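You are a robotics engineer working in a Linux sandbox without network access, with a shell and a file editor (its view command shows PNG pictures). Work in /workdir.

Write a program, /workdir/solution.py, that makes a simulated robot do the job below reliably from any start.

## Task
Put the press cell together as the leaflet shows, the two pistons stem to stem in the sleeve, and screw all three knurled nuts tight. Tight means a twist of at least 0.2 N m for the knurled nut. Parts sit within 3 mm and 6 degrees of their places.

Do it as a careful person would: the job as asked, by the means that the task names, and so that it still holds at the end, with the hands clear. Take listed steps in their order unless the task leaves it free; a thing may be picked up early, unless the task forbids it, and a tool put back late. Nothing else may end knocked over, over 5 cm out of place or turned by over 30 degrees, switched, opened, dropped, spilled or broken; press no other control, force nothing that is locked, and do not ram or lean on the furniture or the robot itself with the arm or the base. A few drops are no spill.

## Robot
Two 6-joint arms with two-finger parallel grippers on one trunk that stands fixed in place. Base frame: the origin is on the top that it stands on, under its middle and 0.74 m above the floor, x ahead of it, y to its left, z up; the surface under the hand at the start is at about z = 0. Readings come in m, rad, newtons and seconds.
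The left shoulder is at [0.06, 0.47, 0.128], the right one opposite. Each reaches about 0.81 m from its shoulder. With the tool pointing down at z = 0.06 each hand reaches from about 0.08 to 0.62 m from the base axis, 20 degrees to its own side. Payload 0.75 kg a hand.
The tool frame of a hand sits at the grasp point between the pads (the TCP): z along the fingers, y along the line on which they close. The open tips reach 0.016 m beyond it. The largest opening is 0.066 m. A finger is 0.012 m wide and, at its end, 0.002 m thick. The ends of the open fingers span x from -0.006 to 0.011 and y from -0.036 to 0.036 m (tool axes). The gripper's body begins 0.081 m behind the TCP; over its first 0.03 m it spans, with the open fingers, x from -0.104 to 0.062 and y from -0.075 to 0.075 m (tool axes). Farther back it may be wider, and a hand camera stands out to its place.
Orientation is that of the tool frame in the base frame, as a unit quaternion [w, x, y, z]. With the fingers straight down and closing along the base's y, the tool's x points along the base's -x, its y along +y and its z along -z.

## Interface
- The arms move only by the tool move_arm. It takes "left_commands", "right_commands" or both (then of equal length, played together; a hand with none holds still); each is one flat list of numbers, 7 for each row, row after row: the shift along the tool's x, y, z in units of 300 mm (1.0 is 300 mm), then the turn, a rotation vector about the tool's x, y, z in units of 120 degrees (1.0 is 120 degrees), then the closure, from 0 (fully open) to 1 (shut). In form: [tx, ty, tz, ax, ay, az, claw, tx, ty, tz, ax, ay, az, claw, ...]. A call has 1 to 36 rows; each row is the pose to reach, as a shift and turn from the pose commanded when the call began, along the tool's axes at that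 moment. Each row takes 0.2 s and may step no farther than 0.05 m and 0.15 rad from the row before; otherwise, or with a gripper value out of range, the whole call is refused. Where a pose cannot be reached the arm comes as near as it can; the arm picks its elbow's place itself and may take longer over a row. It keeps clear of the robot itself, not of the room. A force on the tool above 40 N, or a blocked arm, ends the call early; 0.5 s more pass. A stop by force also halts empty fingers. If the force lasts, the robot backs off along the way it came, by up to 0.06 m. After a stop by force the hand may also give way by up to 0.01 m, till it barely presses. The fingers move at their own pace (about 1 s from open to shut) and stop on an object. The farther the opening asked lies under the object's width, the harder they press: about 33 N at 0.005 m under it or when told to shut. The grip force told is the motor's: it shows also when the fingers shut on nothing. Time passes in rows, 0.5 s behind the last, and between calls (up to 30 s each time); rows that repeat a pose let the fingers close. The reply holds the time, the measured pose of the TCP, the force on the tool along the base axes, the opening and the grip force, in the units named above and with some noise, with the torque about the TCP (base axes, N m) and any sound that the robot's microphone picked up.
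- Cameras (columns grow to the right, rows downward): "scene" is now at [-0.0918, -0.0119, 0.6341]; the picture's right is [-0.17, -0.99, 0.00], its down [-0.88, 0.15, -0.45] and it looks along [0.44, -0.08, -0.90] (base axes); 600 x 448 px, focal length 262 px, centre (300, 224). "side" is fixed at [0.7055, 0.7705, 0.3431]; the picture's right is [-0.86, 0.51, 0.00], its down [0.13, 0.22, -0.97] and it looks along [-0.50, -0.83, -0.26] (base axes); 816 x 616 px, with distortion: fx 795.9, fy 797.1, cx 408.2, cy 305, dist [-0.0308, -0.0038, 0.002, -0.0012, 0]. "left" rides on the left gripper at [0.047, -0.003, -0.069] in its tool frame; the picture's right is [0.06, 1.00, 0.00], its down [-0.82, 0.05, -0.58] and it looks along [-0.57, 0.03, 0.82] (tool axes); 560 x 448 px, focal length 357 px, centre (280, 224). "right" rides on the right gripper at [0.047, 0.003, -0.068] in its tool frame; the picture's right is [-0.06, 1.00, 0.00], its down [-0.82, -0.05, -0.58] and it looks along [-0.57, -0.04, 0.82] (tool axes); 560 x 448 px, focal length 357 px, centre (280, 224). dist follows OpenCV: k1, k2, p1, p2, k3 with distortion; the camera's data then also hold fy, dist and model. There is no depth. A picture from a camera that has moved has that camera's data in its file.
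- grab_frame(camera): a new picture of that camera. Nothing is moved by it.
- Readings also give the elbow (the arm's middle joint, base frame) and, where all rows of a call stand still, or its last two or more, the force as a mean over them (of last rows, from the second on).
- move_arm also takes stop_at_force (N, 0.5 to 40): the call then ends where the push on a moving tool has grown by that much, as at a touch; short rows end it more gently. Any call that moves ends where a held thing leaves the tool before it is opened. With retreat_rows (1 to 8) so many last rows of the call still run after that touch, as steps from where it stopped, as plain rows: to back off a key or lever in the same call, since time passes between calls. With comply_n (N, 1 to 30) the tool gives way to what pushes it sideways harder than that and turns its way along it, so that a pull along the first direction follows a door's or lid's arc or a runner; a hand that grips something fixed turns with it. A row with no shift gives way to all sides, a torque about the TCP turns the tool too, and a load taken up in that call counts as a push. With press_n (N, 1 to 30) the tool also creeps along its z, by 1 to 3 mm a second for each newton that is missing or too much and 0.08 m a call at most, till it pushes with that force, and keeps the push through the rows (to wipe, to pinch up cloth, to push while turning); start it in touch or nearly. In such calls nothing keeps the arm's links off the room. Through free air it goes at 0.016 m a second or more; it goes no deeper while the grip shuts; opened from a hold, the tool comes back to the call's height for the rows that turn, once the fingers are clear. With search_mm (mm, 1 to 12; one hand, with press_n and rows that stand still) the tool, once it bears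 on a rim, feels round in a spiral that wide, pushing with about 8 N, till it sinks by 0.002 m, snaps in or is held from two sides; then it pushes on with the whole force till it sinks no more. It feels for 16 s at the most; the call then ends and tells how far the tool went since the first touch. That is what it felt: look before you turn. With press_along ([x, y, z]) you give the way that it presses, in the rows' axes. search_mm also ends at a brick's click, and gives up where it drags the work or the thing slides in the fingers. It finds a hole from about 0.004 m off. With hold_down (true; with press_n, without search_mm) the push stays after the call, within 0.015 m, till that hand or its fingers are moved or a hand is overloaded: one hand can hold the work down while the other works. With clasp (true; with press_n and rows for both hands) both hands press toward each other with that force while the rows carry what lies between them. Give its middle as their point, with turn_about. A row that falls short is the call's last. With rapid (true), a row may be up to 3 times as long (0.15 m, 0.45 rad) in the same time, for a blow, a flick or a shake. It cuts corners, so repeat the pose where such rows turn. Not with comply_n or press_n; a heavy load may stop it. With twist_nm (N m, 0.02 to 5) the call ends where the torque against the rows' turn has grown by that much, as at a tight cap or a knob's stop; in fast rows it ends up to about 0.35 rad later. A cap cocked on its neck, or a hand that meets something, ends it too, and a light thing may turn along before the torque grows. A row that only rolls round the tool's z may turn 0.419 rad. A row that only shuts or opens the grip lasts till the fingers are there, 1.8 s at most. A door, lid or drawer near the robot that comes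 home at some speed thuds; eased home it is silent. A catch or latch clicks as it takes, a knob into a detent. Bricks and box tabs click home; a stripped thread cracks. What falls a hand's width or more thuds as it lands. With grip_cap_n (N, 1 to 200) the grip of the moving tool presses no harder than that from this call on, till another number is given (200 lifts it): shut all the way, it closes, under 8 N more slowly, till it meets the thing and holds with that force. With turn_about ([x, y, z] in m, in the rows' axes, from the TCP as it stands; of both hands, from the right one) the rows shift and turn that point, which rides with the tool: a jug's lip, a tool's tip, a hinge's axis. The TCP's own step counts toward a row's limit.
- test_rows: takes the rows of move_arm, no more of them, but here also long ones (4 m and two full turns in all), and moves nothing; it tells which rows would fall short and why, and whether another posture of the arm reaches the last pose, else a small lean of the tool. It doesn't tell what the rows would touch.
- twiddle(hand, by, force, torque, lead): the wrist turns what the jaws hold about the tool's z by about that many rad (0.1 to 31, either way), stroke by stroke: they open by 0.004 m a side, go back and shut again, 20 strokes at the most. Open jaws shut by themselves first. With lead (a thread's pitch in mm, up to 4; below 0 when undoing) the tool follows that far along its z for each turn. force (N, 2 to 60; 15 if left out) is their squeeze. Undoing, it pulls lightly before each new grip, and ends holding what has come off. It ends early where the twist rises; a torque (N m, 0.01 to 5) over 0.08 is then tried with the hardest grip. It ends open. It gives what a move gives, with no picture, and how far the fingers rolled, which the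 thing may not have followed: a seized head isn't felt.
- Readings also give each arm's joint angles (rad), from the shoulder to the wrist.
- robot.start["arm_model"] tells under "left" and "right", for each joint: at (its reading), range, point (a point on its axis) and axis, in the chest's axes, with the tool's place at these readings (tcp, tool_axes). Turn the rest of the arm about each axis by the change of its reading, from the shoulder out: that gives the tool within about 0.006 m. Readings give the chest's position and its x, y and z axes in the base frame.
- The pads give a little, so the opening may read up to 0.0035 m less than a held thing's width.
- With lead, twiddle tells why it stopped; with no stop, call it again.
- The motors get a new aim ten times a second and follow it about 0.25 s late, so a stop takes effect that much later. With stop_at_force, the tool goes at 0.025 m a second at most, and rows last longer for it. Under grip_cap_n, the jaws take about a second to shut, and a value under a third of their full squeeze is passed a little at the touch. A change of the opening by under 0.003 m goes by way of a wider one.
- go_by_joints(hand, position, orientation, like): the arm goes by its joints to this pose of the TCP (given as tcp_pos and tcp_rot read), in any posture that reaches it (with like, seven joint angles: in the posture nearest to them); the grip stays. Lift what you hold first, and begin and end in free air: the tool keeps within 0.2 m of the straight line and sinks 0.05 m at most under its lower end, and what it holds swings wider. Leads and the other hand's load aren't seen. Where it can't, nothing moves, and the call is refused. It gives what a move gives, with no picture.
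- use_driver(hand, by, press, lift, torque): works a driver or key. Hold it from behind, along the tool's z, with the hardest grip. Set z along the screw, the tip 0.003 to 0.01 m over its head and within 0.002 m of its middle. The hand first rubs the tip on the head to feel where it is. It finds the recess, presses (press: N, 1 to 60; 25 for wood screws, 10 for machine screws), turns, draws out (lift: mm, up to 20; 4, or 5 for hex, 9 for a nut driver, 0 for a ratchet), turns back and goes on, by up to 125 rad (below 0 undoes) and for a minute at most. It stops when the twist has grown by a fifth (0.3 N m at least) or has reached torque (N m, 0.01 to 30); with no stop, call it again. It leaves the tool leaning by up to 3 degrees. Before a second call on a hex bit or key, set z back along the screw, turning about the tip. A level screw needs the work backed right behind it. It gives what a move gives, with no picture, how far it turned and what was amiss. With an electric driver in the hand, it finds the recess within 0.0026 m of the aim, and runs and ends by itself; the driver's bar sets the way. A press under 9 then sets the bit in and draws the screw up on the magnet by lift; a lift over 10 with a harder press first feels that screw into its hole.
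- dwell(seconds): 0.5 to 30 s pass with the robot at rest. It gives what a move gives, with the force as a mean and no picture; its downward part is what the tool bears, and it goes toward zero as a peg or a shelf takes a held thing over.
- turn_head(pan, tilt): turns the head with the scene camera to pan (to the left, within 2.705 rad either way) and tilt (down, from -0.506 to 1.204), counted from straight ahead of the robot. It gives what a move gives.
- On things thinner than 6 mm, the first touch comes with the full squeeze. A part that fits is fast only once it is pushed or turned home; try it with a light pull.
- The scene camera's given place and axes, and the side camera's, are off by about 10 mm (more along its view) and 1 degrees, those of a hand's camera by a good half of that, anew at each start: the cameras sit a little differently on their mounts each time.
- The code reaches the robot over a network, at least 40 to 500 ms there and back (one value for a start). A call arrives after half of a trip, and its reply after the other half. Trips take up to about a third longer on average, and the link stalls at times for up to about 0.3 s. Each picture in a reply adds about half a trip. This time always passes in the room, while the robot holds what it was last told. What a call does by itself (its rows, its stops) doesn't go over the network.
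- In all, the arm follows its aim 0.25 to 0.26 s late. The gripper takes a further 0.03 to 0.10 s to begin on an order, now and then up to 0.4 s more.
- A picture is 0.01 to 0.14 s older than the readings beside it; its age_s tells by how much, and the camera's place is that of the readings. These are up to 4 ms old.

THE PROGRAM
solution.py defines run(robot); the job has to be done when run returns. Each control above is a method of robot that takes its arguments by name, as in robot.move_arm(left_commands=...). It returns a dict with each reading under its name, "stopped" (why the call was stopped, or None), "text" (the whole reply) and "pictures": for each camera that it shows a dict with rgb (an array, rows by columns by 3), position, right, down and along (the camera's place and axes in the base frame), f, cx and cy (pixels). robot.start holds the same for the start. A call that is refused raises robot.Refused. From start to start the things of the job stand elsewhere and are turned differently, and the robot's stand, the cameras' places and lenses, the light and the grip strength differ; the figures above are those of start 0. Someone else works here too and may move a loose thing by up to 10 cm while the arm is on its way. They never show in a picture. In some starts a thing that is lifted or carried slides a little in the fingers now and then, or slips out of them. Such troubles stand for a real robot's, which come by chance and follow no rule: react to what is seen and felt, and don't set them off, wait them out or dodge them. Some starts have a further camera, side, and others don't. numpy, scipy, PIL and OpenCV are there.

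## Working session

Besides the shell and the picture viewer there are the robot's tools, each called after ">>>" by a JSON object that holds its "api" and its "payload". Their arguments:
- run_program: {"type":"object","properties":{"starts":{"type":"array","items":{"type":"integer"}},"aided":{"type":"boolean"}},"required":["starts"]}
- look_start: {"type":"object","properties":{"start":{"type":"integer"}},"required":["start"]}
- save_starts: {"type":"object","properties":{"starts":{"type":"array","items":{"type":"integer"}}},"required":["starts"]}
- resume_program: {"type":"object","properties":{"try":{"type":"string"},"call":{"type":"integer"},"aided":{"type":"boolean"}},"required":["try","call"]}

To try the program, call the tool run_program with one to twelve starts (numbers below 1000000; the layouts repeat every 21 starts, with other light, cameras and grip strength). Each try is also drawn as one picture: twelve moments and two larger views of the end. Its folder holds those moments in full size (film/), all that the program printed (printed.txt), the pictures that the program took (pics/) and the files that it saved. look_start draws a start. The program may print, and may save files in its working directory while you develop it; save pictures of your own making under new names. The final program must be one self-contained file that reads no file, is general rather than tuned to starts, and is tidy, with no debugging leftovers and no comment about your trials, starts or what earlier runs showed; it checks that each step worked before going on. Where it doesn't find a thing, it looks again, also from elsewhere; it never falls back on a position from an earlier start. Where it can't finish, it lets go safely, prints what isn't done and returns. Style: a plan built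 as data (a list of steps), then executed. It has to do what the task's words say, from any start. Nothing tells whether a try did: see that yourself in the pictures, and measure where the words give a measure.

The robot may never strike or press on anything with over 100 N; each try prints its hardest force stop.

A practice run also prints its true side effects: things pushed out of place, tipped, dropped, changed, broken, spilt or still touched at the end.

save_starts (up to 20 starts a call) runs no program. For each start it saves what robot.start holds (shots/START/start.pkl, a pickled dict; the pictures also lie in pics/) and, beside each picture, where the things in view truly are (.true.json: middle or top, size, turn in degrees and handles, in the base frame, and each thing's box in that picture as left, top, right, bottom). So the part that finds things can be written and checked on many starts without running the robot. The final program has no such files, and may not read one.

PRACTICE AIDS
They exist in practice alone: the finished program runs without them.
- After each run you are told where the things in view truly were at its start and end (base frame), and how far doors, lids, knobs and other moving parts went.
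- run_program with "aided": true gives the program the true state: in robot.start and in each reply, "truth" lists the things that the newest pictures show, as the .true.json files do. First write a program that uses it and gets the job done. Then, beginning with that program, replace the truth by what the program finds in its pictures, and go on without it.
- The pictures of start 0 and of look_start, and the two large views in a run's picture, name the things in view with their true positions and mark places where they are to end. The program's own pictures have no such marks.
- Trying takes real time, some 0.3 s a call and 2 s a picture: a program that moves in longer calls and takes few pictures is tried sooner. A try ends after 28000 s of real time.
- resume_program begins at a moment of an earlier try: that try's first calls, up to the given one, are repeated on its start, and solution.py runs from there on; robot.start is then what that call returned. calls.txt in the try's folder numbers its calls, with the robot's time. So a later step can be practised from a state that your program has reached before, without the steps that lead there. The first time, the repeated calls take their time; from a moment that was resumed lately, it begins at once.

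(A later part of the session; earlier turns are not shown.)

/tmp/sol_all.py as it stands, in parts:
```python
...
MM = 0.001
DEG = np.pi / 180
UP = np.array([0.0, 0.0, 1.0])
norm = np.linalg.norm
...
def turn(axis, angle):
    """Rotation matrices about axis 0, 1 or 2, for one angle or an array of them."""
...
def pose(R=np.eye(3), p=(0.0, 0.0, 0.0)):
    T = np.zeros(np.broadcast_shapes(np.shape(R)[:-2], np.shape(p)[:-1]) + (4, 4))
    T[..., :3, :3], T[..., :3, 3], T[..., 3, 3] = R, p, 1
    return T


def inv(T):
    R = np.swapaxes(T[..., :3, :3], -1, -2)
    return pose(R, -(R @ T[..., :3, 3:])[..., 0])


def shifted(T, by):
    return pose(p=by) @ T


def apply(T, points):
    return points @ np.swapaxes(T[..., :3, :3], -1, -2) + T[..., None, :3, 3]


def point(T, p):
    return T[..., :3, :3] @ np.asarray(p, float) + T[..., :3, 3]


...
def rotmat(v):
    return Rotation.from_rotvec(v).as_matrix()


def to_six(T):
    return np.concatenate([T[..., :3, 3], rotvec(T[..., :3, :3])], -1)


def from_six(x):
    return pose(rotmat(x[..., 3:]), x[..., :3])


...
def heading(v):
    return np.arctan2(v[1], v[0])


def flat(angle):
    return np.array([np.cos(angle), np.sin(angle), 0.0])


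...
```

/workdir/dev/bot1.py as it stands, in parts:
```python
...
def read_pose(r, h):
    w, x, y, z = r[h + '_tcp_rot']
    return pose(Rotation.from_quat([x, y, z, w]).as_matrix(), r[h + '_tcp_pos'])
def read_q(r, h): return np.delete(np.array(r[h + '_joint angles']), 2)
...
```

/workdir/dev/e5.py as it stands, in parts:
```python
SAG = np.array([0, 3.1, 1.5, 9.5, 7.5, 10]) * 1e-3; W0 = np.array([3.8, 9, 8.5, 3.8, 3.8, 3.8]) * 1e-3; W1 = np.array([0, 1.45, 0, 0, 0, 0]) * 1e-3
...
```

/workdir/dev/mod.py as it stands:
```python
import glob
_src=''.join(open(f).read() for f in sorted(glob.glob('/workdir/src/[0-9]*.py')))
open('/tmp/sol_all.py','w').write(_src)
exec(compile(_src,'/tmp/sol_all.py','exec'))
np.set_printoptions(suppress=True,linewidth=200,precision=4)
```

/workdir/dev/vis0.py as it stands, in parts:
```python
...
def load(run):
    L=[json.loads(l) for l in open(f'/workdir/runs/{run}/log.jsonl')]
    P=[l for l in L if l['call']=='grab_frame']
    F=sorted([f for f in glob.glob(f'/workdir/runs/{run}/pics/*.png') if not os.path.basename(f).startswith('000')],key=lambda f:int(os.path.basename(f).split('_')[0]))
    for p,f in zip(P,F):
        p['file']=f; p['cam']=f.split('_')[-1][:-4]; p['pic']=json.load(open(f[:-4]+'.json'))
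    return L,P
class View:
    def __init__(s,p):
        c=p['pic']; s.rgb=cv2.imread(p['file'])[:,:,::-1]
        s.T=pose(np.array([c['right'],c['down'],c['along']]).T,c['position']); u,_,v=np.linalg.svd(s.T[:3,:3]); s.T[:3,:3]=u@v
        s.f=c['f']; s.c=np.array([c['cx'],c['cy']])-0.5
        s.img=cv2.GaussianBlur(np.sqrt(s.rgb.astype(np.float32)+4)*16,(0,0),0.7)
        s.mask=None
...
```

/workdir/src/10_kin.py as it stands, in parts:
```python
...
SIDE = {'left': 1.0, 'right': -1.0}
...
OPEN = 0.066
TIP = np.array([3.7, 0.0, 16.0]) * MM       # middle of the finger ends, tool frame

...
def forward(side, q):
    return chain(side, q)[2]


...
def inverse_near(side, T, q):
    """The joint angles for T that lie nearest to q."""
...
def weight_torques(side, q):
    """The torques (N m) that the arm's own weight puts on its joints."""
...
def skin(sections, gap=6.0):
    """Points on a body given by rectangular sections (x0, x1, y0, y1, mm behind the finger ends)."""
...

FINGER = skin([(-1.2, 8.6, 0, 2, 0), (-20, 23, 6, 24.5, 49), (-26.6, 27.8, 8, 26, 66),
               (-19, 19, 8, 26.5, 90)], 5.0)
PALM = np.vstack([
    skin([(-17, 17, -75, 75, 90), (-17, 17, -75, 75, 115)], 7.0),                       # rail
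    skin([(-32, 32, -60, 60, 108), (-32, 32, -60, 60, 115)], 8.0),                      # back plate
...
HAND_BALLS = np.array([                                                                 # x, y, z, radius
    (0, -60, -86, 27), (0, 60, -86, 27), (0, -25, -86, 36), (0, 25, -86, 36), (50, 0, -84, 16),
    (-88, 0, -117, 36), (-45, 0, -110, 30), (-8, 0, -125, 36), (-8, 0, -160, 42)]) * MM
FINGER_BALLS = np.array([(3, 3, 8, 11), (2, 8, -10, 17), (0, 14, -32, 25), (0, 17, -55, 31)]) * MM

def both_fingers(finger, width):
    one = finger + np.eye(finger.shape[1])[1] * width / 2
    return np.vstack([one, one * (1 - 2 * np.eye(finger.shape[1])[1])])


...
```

```bash
cd /workdir
cd src; python3 - <<'EOF'
s=open('10_kin.py').read()
s=s.replace("TIP = np.array([3.7, 0.0, 16.0]) * MM ","TIP = np.array([5.4, 0.0, 12.15]) * MM")
s=s.replace("""FINGER = skin([(-1.2, 8.6, 0, 2, 0), (-20, 23, 6, 24.5, 49), (-26.6, 27.8, 8, 26, 66),
               (-19, 19, 8, 26.5, 90)], 5.0)""","""FINGER = skin([(0.4, 10.4, 0, 2, 0), (-18, 24.5, 5, 24.5, 50), (-25, 29.5, 7, 26, 66),
               (-18, 21, 8, 26.5, 90)], 5.0)""")
s=s.replace("(-17, 17, -75, 75, 90), (-17, 17, -75, 75, 115)","(-17, 19, -75, 75, 91), (-17, 19, -75, 75, 115)")
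s=s.replace("""    (0, -60, -86, 27), (0, 60, -86, 27), (0, -25, -86, 36), (0, 25, -86, 36), (50, 0, -84, 16),
    (-88, 0, -117, 36), (-45, 0, -110, 30),""","""    (0, -60, -91, 27), (0, 60, -91, 27), (0, -25, -91, 36), (0, 25, -91, 36), (50, 0, -88, 16),
    (-88, 0, -121, 36), (-45, 0, -114, 30),""")
s=s.replace("[(3, 3, 8, 11), (2, 8, -10, 17), (0, 14, -32, 25), (0, 17, -55, 31)]","[(5, 3, 4, 11), (4, 8, -14, 17), (2, 14, -36, 25), (2, 17, -59, 31)]")
open('10_kin.py','w').write(s)
EOF
cat > 20_shapes.py <<'EOF'

# ---------------------------------------------------------------- the parts' shapes

class Shape:
    """Turned bodies with upright axes, and perhaps one flat plate, given in mm.

    A turned body is (x, y, profile); the profile lists (radius, z) with the solid on its left.
    """

    def __init__(self, bodies, outline=None):
        self.walls = np.array([(x, y, *a, *b) for x, y, profile in bodies
                               for a, b in zip(profile, profile[1:])], float) * MM
        self.outline = None if outline is None else np.array(outline) * MM
        self.height = self.walls[:, 5].max()
        rims = np.unique(np.vstack([self.walls[:, :4], self.walls[:, [0, 1, 4, 5]]]), axis=0)
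        self.rims = rims[rims[:, 2] > 0]
        self.cloud = self.creases(4 * MM)[0]
        self.radius = norm(self.cloud[:, :2], axis=1).max()

    def creases(self, gap):
        """Points on all sharp edges, and the edges' directions there."""
        points, along = [], []
        for x, y, r, z in self.rims:
            a = np.linspace(0, 2 * np.pi, max(8, int(2 * np.pi * r / gap)), endpoint=False)
            points.append(np.c_[x + r * np.cos(a), y + r * np.sin(a), z + 0 * a])
            along.append(np.c_[-np.sin(a), np.cos(a), 0 * a])
        if self.outline is not None:
            for z in (0, self.height):
                corners = np.c_[self.outline, np.full(len(self.outline), z)]
                line = polyline(np.vstack([corners, corners[:1]]), gap)
                points.append(line[0])
                along.append(line[1])
        return np.vstack(points), np.vstack(along)

    def edges(self, eye, gap):
        """The edges that show from the eye: creases and the flanks of round walls."""
        lines = [self.creases(gap)]
        for x, y, r, foot, r_top, top in self.walls:
            far = np.hypot(eye[0] - x, eye[1] - y)
            if r == r_top and top > foot and far > 1.1 * r:
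                for a in heading(eye[:2] - (x, y)) + np.arccos(r / far) * np.array([-1, 1]):
                    lines.append(polyline(np.array([(x, y, foot), (x, y, top)]) + r * flat(a), gap))
        points, along = (np.vstack(column) for column in zip(*lines))
        shown = ~self.hides(points, eye)
        if self.outline is not None:
            facing = (np.cross(along, UP) * (eye - points)).sum(1) > 0
            in_hole = norm(points[:, None, :2] - self.rims[:, :2], axis=2).min(1) < 7 * MM
            shown &= (points[:, 2] > self.height / 2) | (facing & ~in_hole)
        return points[shown], along[shown]

    def hides(self, points, eye):
        """Whether a turned body stands between each point and the eye."""
        x, y, r0, z0, r1, z1 = self.walls.T
        length = np.hypot(r1 - r0, z1 - z0)
        a, b = (z1 - z0) / length, (r0 - r1) / length
        ray = (eye - points) / norm(eye - points, axis=1, keepdims=True)
        ox, oy, oz, (vx, vy, vz) = points[:, :1] - x, points[:, 1:2] - y, points[:, 2:] - z0, ray.T[..., None]
        c0, c1 = a * r0 - b * oz, -b * vz
        square = a * a * (vx * vx + vy * vy) - c1 * c1 + 1e-15
        half = a * a * (ox * vx + oy * vy) - c0 * c1
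        root = np.sqrt(np.maximum(half * half - square * (a * a * (ox * ox + oy * oy) - c0 * c0), 0))
        t = np.stack([-half - root, root - half]) / square
        dr, dz = np.hypot(ox + t * vx, oy + t * vy) - r0, oz + t * vz
        run = a * dz - b * dr
        return ((t > 0.3 * MM) & (t < norm(eye - points, axis=1, keepdims=True))
                & (np.abs(a * dr + b * dz) < 1e-6) & (run > 0) & (run < length)).any((0, 2))


def polyline(corners, gap):
    """Evenly spread points on a chain of straight lines, and the lines' directions there."""
    points, along = [], []
    for a, b in zip(corners, corners[1:]):
        count = max(1, int(norm(b - a) / gap))
        points.append(a + (np.arange(count)[:, None] + 0.5) / count * (b - a))
        along.append(np.tile((b - a) / norm(b - a), (count, 1)))
    return np.vstack(points), np.vstack(along)


class Lines:
    """A thing known by some straight edges that always show."""

    def __init__(self, *chains):
        self.chains = [np.array(corners, float) for corners in chains]

    def edges(self, eye, gap):
        return tuple(np.vstack(column) for column in zip(*(polyline(c, gap) for c in self.chains)))

EOF
cat > 40_vision.py <<'EOF'

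# ---------------------------------------------------------------- measuring in pictures

Fit = namedtuple('Fit', 'pose score weight')    # weight: inverse covariance in the thing's own axes


class Picture:
    """A camera picture together with the camera's pose, as well as that is known."""

    def __init__(self, data):
        self.rgb = np.asarray(data['rgb'])
        self.focal, self.centre = data['f'], np.array([data['cx'], data['cy']]) - 0.5
        axes = np.array([data['right'], data['down'], data['along']]).T
        self.camera = pose(Rotation.from_matrix(axes).as_matrix(), data['position'])
        self.tone = cv2.GaussianBlur(np.sqrt(self.rgb.astype(np.float32) + 10) * 16, (0, 0), 0.7)
        self.grain = max(0.35, float(np.median(np.abs(self.tone[::3, 2:] - self.tone[::3, :-2]))) * 0.6)
        self.covered = np.zeros(self.rgb.shape[:2], np.uint8)
        self.solids = []                        # (shape, pose) of things that may stand in the way

    def pixels(self, points):
        seen = apply(inv(self.camera), points)
        return seen[..., :2] / np.maximum(seen[..., 2:], 1e-3) * self.focal + self.centre

    def ground(self, pixel, height=0.0):
        """Where the ray of a pixel meets a level plane."""
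        ray = self.camera[:3, :3] @ np.append((pixel - self.centre) / self.focal, 1)
        return self.camera[:3, 3] + ray * (height - self.camera[2, 3]) / min(ray[2], -1e-3)

    def scale(self, at):
        """Pixels to the metre at a place."""
        return self.focal / max(0.05, point(inv(self.camera), at)[2])

    def cover(self, points, rim=4):
        """Leave out of all measuring what lies within the hull of these points."""
        points = points[apply(inv(self.camera), points)[:, 2] > 5 * MM]
        if len(points):
            hull = cv2.convexHull(self.pixels(points).round().astype(np.int32))
            cv2.fillConvexPoly(self.covered, hull, 1)
            cv2.polylines(self.covered, [hull], True, 1, 2 * rim)

    def shows(self, pixels):
        height, width = self.covered.shape
        x, y = np.clip(pixels, 0, (width - 1, height - 1)).round().astype(int).T
        return (x > 2) & (y > 2) & (x < width - 3) & (y < height - 3) & (self.covered[y, x] == 0)

    def outline(self, shape, T, spacing=2.5):
        """The edge points of a shape at pose T that show, their pixels and the normals there."""
        eye = self.camera[:3, 3]
        points, along = shape.edges(point(inv(T), eye), spacing / self.scale(T[:3, 3]))
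        placed = apply(T, points)
        pixels = self.pixels(placed)
        tangent = self.pixels(apply(T, points + along * 1e-4)) - pixels
        shown = self.shows(pixels) & (norm(tangent, axis=1) > 2e-5 * self.scale(T[:3, 3]))
        for solid, at in self.solids:
            shown[shown] = ~solid.hides(apply(inv(at), placed[shown]), point(inv(at), eye))
        normals = tangent[shown] @ [[0, 1], [-1, 0]] / norm(tangent[shown], axis=1, keepdims=True)
        return points[shown], pixels[shown], normals

    def steps(self, pixels, normals, reach):
        """Offsets along the normals at which the colour steps, and how clearly (0 to 1)."""
        offsets = np.arange(-reach - 1, reach + 1.1, 0.5)
        profile = 0
        for aside in (-1, 0, 1):
            at = (pixels + aside * normals @ [[0, 1], [-1, 0]])[:, None] + offsets[:, None] * normals[:, None]
            profile = profile + cv2.remap(self.tone, at.astype(np.float32), None, cv2.INTER_CUBIC,
                                          borderMode=cv2.BORDER_REPLICATE) / 3
        slope = np.sqrt(((profile[:, 2:] - profile[:, :-2])**2).mean(2))
        a, b, c = slope[:, :-2], slope[:, 1:-1], slope[:, 2:]
        peak = (b > a) & (b >= c)
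        return (offsets[2:-2] + peak * 0.25 * (a - c) / np.minimum(a - 2 * b + c, -1e-6),
                peak * b**3 / (b**3 + (3.5 * self.grain)**3))

    def fit(self, shape, T, spread, about=(0, 0, 0), widths=(2.5, 1.5, 1.0, 0.7), start=None):
        """Lay a shape onto the picture's edges.

        T is where it is expected and spread how far off that may be: three shifts and three turns
        in the shape's own axes, the turns about the given point. widths are the search widths (px).
        """
        about = pose(p=about)
        expected, T = T @ about, (T if start is None else start) @ about
        prior = np.diag(1 / np.square(spread))
        score, weight = 0.0, np.zeros((6, 6))
        for width in widths:
            points, pixels, normals = self.outline(shape, T @ inv(about))
            if len(points) < 8:
                return Fit(expected @ inv(about), 0.0, np.zeros((6, 6)))
            points = points - about[:3, 3]
            offsets, clear = self.steps(pixels, normals, int(2.5 * width + 1.5))
            for _ in range(4):
                miss = offsets - ((self.pixels(apply(T, points)) - pixels) * normals).sum(1)[:, None]
                pull = clear * np.exp(-0.5 * (miss / width)**2)
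                total = pull.sum(1)
                trust = total / (total + 0.3) / max(width, 1.0)**2
                relative = inv(self.camera) @ T
                seen = apply(relative, points)
                change = (np.c_[normals, -(normals * seen[:, :2]).sum(1) / seen[:, 2]]
                          * self.focal / seen[:, 2:]) @ relative[:3, :3]
                J = np.c_[change, np.cross(points, change)]
                weight = J.T @ (J * trust[:, None])
                T = T @ from_six(np.linalg.solve(weight + prior, J.T @ (
                    trust * (pull * miss).sum(1) / (total + 1e-9)) - prior @ to_six(inv(expected) @ T)))
            score = pull.max(1).mean()
        return Fit(T @ inv(about), score, weight)

    def search(self, shape, poses, reach):
        """Try each pose at all shifts within reach (m) across the view; the best score and its pose."""
        blur = float(np.clip(self.scale(poses[0][:3, 3]) * 0.7 * MM, 0.6, 2.0))
        gx, gy = (cv2.Sobel(self.tone, -1, *order) / 8 for order in ((1, 0), (0, 1)))
        field = np.dstack([(gx * gx - gy * gy).mean(2), (2 * gx * gy).mean(2)])
        field *= ((self.covered == 0) / (norm(field, axis=2) + (3 * self.grain)**2))[..., None]
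        r = int(min(reach * self.scale(poses[0][:3, 3]), 110)) + 1
        field = np.pad(cv2.GaussianBlur(field, (0, 0), blur).transpose(2, 0, 1), ((0, 0), (r, r), (r, r)))
        best = (-1.0, poses[0])
        for T in poses:
            points, pixels, normals = self.outline(shape, T, 2.5 * blur)
            votes = np.zeros((2 * r + 1, 2 * r + 1), np.float32)
            for (x, y), (a, b) in zip(pixels.round().astype(int).tolist(), normals.tolist()):
                patch = field[:, y:y + 2 * r + 1, x:x + 2 * r + 1]
                votes += patch[0] * (a * a - b * b) + patch[1] * (2 * a * b)
            _, top, _, at = cv2.minMaxLoc(votes / (len(points) + 5))
            if len(points) and top > best[0]:
                middle = point(T, points.mean(0))
                moved = self.ground(self.pixels(middle[None])[0] + at - r, middle[2])
                best = (top, shifted(T, moved - middle))
        return best

EOF
cat > 21_parts.py <<'EOF'

POSTS = np.array([45 * flat((90 + 120 * k) * DEG)[:2] for k in range(3)])       # mm
POST = [(3.9, 12.5), (3.9, 94.9), (7.7, 94.9), (7.7, 102.9), (3.85, 102.9), (3.85, 124), (0, 124)]
BASE = Shape([(0, 0, [(0, 0), (55.3, 0), (55.3, 12.5), (0, 12.5)])] + [(x, y, POST) for x, y in POSTS])
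FINGER_EDGES = Lines(*[
    (np.array(edge) + (0, OPEN / 2 / MM, TIP[2] / MM)) * (MM, side * MM, MM) for side in (-1, 1)
    for edge in ([(10.7, 2.31, -1.5), (17.53, 17.74, -36)], [(-0.06, 0.15, -1.5), (-17.67, 5.05, -50)],
                 [(1.8, 0, 0), (9.1, 0, 0)])])

EOF
cat > 50_calib.py <<'EOF'

# ---------------------------------------------------------------- where a hand truly is

class Calibration:
    """Turns joint readings into true poses, learnt from views of the base and of the own fingers.

    The unknowns are the camera's seat on the hand (6), the joints' zeros (6) and their give under
    the arm's weight (6).
    """

    USUAL = np.r_[np.zeros(12), np.array([0, -0.05, -0.15, -0.05, -0.35, 0]) * DEG]
    SPREAD = np.r_[np.array([5, 5, 10]) * MM, np.array([0.6] * 3 + [0.9, 0.7, 0.8, 2.5, 1.6, 1.5]
                                                       + [0.01, 0.1, 0.12, 0.2, 0.25, 0.2]) * DEG]
    NOISE = np.r_[[0.3 * MM] * 3, [0.1 * DEG] * 3]

    def __init__(self, side, told_mount):
        self.side, self.told_mount = side, told_mount
        self.errors = self.USUAL.copy()
        self.fingers = None                     # tool pose in the camera's frame, and its weight
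        self.views = []                         # joint readings, base pose in the camera's frame, weight

    def true_joints(self, q, errors=None):
        errors = self.errors if errors is None else errors
        return q + errors[6:12] + errors[12:] * weight_torques(self.side, q)

    def read_joints(self, true):
        q = true - self.errors[6:12]
        return q - self.errors[12:] * weight_torques(self.side, q)

    def mount(self, errors=None):
        errors = self.errors if errors is None else errors
        return shifted(self.told_mount, errors[:3]) @ pose(rotmat(errors[3:6]))

    def whitener(self, fit, noise):
        scatter = np.linalg.inv(fit.weight + np.eye(6)) + np.diag(np.square(noise))
        return np.linalg.cholesky(np.linalg.inv(scatter)).T

    def see_fingers(self, picture):
        """Fit the open fingers in a picture whose camera pose is given in the tool frame."""
        fit = picture.fit(FINGER_EDGES, pose(), self.SPREAD[:6], widths=(14, 10, 7, 4, 2.5, 1.5, 1, 0.7))
        if fit.score > 0.7:
            self.fingers = inv(picture.camera) @ fit.pose, self.whitener(fit, self.NOISE / 2)
        return fit.score

    def see_base(self, q, picture, fit):
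        self.views.append((q, inv(picture.camera) @ fit.pose, self.whitener(fit, self.NOISE)))

    def solve(self, base, base_spread):
        """Fit the unknowns to all views; the base's pose and each view's miss in standard deviations."""
        q, seen, whiten = (np.array(column) for column in zip(*self.views))
        spread = np.r_[self.SPREAD, base_spread, base_spread, base_spread / 0.05]

        def unpack(x):
            x = x * spread
            return self.USUAL + x[:18], shifted(base, [*x[18:20], 0]) @ pose(turn(2, x[20]))

        def misses(x):
            errors, at = unpack(x)
            mount = self.mount(errors)
            cameras = forward(self.side, self.true_joints(q, errors)) @ mount
            rows = [(whiten @ to_six(inv(cameras @ seen) @ at)[..., None]).ravel(), x]
            if self.fingers:
                rows.append(self.fingers[1] @ to_six(inv(mount @ self.fingers[0])))
            return np.concatenate(rows)

        first = np.r_[(self.errors - self.USUAL) / self.SPREAD, 0, 0, 0]
        result = least_squares(misses, first, loss='soft_l1', f_scale=2.0, ftol=1e-4)
        self.errors, base = unpack(result.x)
        return base, norm(result.fun[:6 * len(q)].reshape(-1, 6), axis=1)

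EOF
cd ../dev; cat > dv.py <<'EOF'
from mod import *
import json,glob,os,pickle,lib0,vis0
from vis0 import grid
def data(f):
    d=json.load(open(f[:-4]+'.json')); d['rgb']=np.ascontiguousarray(cv2.imread(f)[:,:,::-1]); return d
def overlay(pic,items,sc=2,around=None,half=70,gamma=1.0):
    a=(255*(pic.rgb[:,:,::-1]/255.)**gamma).astype(np.uint8); x0=y0=0
    if around is not None:
        c=pic.pixels(np.array(around)[None])[0].astype(int); c=np.clip(c,0,[559,447]); a=np.pad(a,((half,half),(half,half),(0,0)))[c[1]:c[1]+2*half,c[0]:c[0]+2*half]; x0,y0=c-half
    a=cv2.resize(a,None,fx=sc,fy=sc,interpolation=cv2.INTER_CUBIC)
    for shape,T,col in items:
        for x,y in (pic.outline(shape,T,3)[1]-(x0,y0)+.5)*sc-.5: cv2.circle(a,(int(round(x)),int(round(y))),0 if sc<2.5 else 1,col,-1)
    return a
EOF
cat > t9.py <<'EOF'
from dv import *
import time
np.set_printoptions(precision=2)
CAL={}
for run in ('007_start0','007_start2','007_start14'):
    L,P=vis0.load(run); t=[t for t in P[0]['truth'] if t['name']=='press cell base'][0]
    for h in SIDE:
        B=B0=pose(turn(2,t['yaw']*DEG),[*t['centre'][:2],0]); t0=time.time()
        Q=[p for p in P if p['cam']==h and p['tag']=='base']; pics=[Picture(data(p['file'])) for p in Q]
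        c=Calibration(h,inv(lib0.read_pose(Q[0],h))@pics[0].camera); qs=[inverse_near(h,pic.camera@inv(c.told_mount),lib0.read_q(p,h)) for p,pic in zip(Q,pics)]
        m=Picture({**data(Q[0]['file']),'rgb':np.mean([p.rgb for p in pics[:7]],0)}); m.camera=c.told_mount; fs=c.see_fingers(m)
        print('fingers',fs,(inv(c.fingers[0])[:3,3]-c.told_mount[:3,3])*1e3,'grain',pics[0].grain); S=[]
        for q,pic in zip(qs,pics):
            T=forward(h,c.true_joints(q)); pic.camera=T@c.mount()
            for f in np.split(both_fingers(FINGER,OPEN),2): pic.cover(apply(T,f))
            s,G=pic.search(BASE,[B],0.04); f=pic.fit(BASE,G,[.02]*3+[.05]*3,widths=(5,3,2,1.2,.8,.7)); S.append((s,f.score))
            c.see_base(q,pic,f); B,miss=c.solve(B0,.001)
        print(run,h,c.errors[:3]*1e3,c.errors[3:]/DEG,'%.1fs'%(time.time()-t0)); print('  ',miss.round(1)); print('  ',np.array(S).T[1]); CAL[run,h]=(c.told_mount,c.errors)
pickle.dump(CAL,open('cal3.pkl','wb'))
EOF
python3 t9.py
```

```text
fingers 0.9923129434073594 [-3.23  2.12 -6.53] grain 0.6673988342285156
007_start0 left [-3.65  2.4  -6.52] [-0.63 -0.38  0.63  0.55  0.83 -0.17 -2.23  0.56  0.24  0.   -0.01 -0.04 -0.04 -0.02 -0.01] 3.4s
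   [2.8 3.  2.8 2.5 2.4 2.  2.3 1.4 3.9 2.5 3.  3.9 4.  4.3 3.5 2.6 3.  2.6 2.5 2.8 2.8 3.5]
   [0.79 0.85 0.83 0.74 0.77 0.8  0.79 0.81 0.83 0.86 0.84 0.81 0.83 0.79 0.8  0.86 0.84 0.85 0.86 0.77 0.81 0.83]
fingers 0.9948030662016422 [-1.68 -4.21  7.63] grain 0.47621612548828124
007_start0 right [-2.17 -3.37  7.87] [ 0.72 -0.12  0.15  0.12 -0.17 -0.01  0.02 -0.5  -1.46 -0.    0.01  0.01 -0.1  -0.08 -0.04] 3.5s
   [1.1 1.  1.  2.1 2.  3.6 1.7 2.2 3.1 2.2 1.7 3.  3.1 1.9 2.2 2.1 2.2 1.5 2.1 1.9 2.2 2.6]
   [0.78 0.83 0.83 0.82 0.83 0.81 0.8  0.84 0.77 0.72 0.8  0.78 0.79 0.77 0.83 0.82 0.78 0.76 0.84 0.81 0.8  0.75]
fingers 0.9942353225271412 [ -1.3    0.09 -10.82] grain 0.5360504150390625
007_start2 left [ -1.15   0.03 -11.12] [-0.15  0.03 -0.33  0.19  0.27  0.1   2.26 -2.46 -2.03 -0.    0.01 -0.05 -0.19  0.25 -0.05] 4.1s
   [ 1.7  3.9  2.9  2.   2.5  3.2  3.   2.9  2.6  4.7  3.6  3.4  3.5  3.4  3.9  3.3  3.2 28.1  3.8  3.8  2.7  6.5]
   [0.8  0.83 0.8  0.8  0.77 0.78 0.77 0.78 0.8  0.85 0.82 0.8  0.81 0.8  0.82 0.85 0.85 0.82 0.81 0.8  0.82 0.81]
fingers 0.9907498332274685 [  2.4   -3.06 -10.12] grain 0.3546478271484375
007_start2 right [ 1.52 -2.96 -9.94] [-0.12  0.16 -0.79 -1.53 -0.49  0.97  3.84  0.66 -0.53 -0.   -0.   -0.2  -0.25  0.   -0.03] 3.7s
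   [15.9  2.8  2.4  2.3  1.6  1.5  2.   1.7  2.   2.2  0.9  2.5  3.   3.6  1.9  1.6  2.4  1.6  2.7  2.   2.1  1.7]
   [0.65 0.83 0.84 0.86 0.88 0.85 0.85 0.91 0.84 0.83 0.88 0.89 0.86 0.85 0.85 0.86 0.86 0.89 0.87 0.84 0.81 0.83]
fingers 0.8596578584021103 [ -0.82   1.45 -15.28] grain 0.3992431640625
007_start14 left [ -0.86   0.58 -14.71] [-0.25 -0.42  0.43 -1.07 -0.11  0.08  2.37  0.45  1.87  0.    0.01 -0.01 -0.15 -0.14 -0.02] 3.3s
   [2.1 1.7 2.4 1.  1.7 1.8 2.3 1.2 1.2 2.8 0.8 2.1 1.3 2.7 1.4 1.3 1.3 1.5 0.8 1.6 1.6 0.7]
   [0.81 0.79 0.8  0.85 0.86 0.85 0.81 0.84 0.85 0.83 0.87 0.83 0.83 0.84 0.84 0.78 0.79 0.77 0.81 0.87 0.82 0.8 ]Traceback (most recent call last):
  File "/workdir/dev/t9.py", line 12, in <module>
    print('fingers',fs,(inv(c.fingers[0])[:3,3]-c.told_mount[:3,3])*1e3,'grain',pics[0].grain); S=[]
                            ~~~~~~~~~^^^
TypeError: 'NoneType' object is not subscriptable
```

```bash
cd /workdir && ls -la . src dev && wc -l src/*.py
```

```text
.:
total 60
drwxr-xr-x  9 agent agent  4096 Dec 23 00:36 .
drwxr-xr-x 22 root  root   4096 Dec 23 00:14 ..
drwxr-xr-x  2 agent agent  4096 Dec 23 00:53 dev
drwxr-xr-x  2 agent agent  4096 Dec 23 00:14 pics
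drwxr-xr-x 11 agent agent  4096 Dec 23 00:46 runs
drwxr-xr-x 42 agent agent  4096 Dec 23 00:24 shots
-rw-r--r--  1 agent agent 18511 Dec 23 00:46 solution.py
drwxr-xr-x  2 agent agent  4096 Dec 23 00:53 src
drwxr-xr-x  3 agent agent  4096 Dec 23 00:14 start0
drwxr-xr-x  2 agent agent  4096 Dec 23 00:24 v

dev:
total 1596
drwxr-xr-x 2 agent agent   4096 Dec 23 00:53 .
drwxr-xr-x 9 agent agent   4096 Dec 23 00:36 ..
-rw-r--r-- 1 agent agent   2207 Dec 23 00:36 bot1.py
-rw-r--r-- 1 agent agent 756078 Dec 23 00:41 cal.pkl
-rw-r--r-- 1 agent agent 772641 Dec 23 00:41 cal2.pkl
-rw-r--r-- 1 agent agent    775 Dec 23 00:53 dv.py
-rw-r--r-- 1 agent agent   1240 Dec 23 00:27 e1.py
-rw-r--r-- 1 agent agent   1975 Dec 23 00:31 e2.py
-rw-r--r-- 1 agent agent   1930 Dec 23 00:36 e3.py
-rw-r--r-- 1 agent agent    524 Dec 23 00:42 e4.py
-rw-r--r-- 1 agent agent   2163 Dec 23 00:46 e5.py
-rw-r--r-- 1 agent agent   3541 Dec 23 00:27 lib0.py
-rw-r--r-- 1 agent agent    240 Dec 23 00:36 mod.py
-rwxr-xr-x 1 agent agent    787 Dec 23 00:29 mont.py
-rw-r--r-- 1 agent agent    497 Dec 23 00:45 plot.py
-rw-r--r-- 1 agent agent    756 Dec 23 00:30 t1.py
-rw-r--r-- 1 agent agent    573 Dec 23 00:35 t2.py
-rw-r--r-- 1 agent agent   1593 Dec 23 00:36 t3.py
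-rw-r--r-- 1 agent agent   1155 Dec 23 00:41 t4.py
-rw-r--r-- 1 agent agent   1397 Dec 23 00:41 t5.py
-rw-r--r-- 1 agent agent   1904 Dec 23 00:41 t6.py
-rw-r--r-- 1 agent agent    506 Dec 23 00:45 t7.py
-rw-r--r-- 1 agent agent    769 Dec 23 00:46 t8.py
-rw-r--r-- 1 agent agent   1384 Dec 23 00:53 t9.py
-rw-r--r-- 1 agent agent   7408 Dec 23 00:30 vis0.py
-rwxr-xr-x 1 agent agent    918 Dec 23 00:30 zoom.py

src:
total 52
drwxr-xr-x 2 agent agent 4096 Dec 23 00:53 .
drwxr-xr-x 9 agent agent 4096 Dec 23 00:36 ..
-rw-r--r-- 1 agent agent 2102 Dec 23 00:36 00_head.py
-rw-r--r-- 1 agent agent 5950 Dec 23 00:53 10_kin.py
-rw-r--r-- 1 agent agent 4331 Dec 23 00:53 20_shapes.py
-rw-r--r-- 1 agent agent  562 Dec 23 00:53 21_parts.py
-rw-r--r-- 1 agent agent 6089 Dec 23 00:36 30_room.py
-rw-r--r-- 1 agent agent 7123 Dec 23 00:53 40_vision.py
-rw-r--r-- 1 agent agent 3356 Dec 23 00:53 50_calib.py
   87 src/00_head.py
  119 src/10_kin.py
   87 src/20_shapes.py
    9 src/21_parts.py
  119 src/30_room.py
  126 src/40_vision.py
   70 src/50_calib.py
  617 total
```

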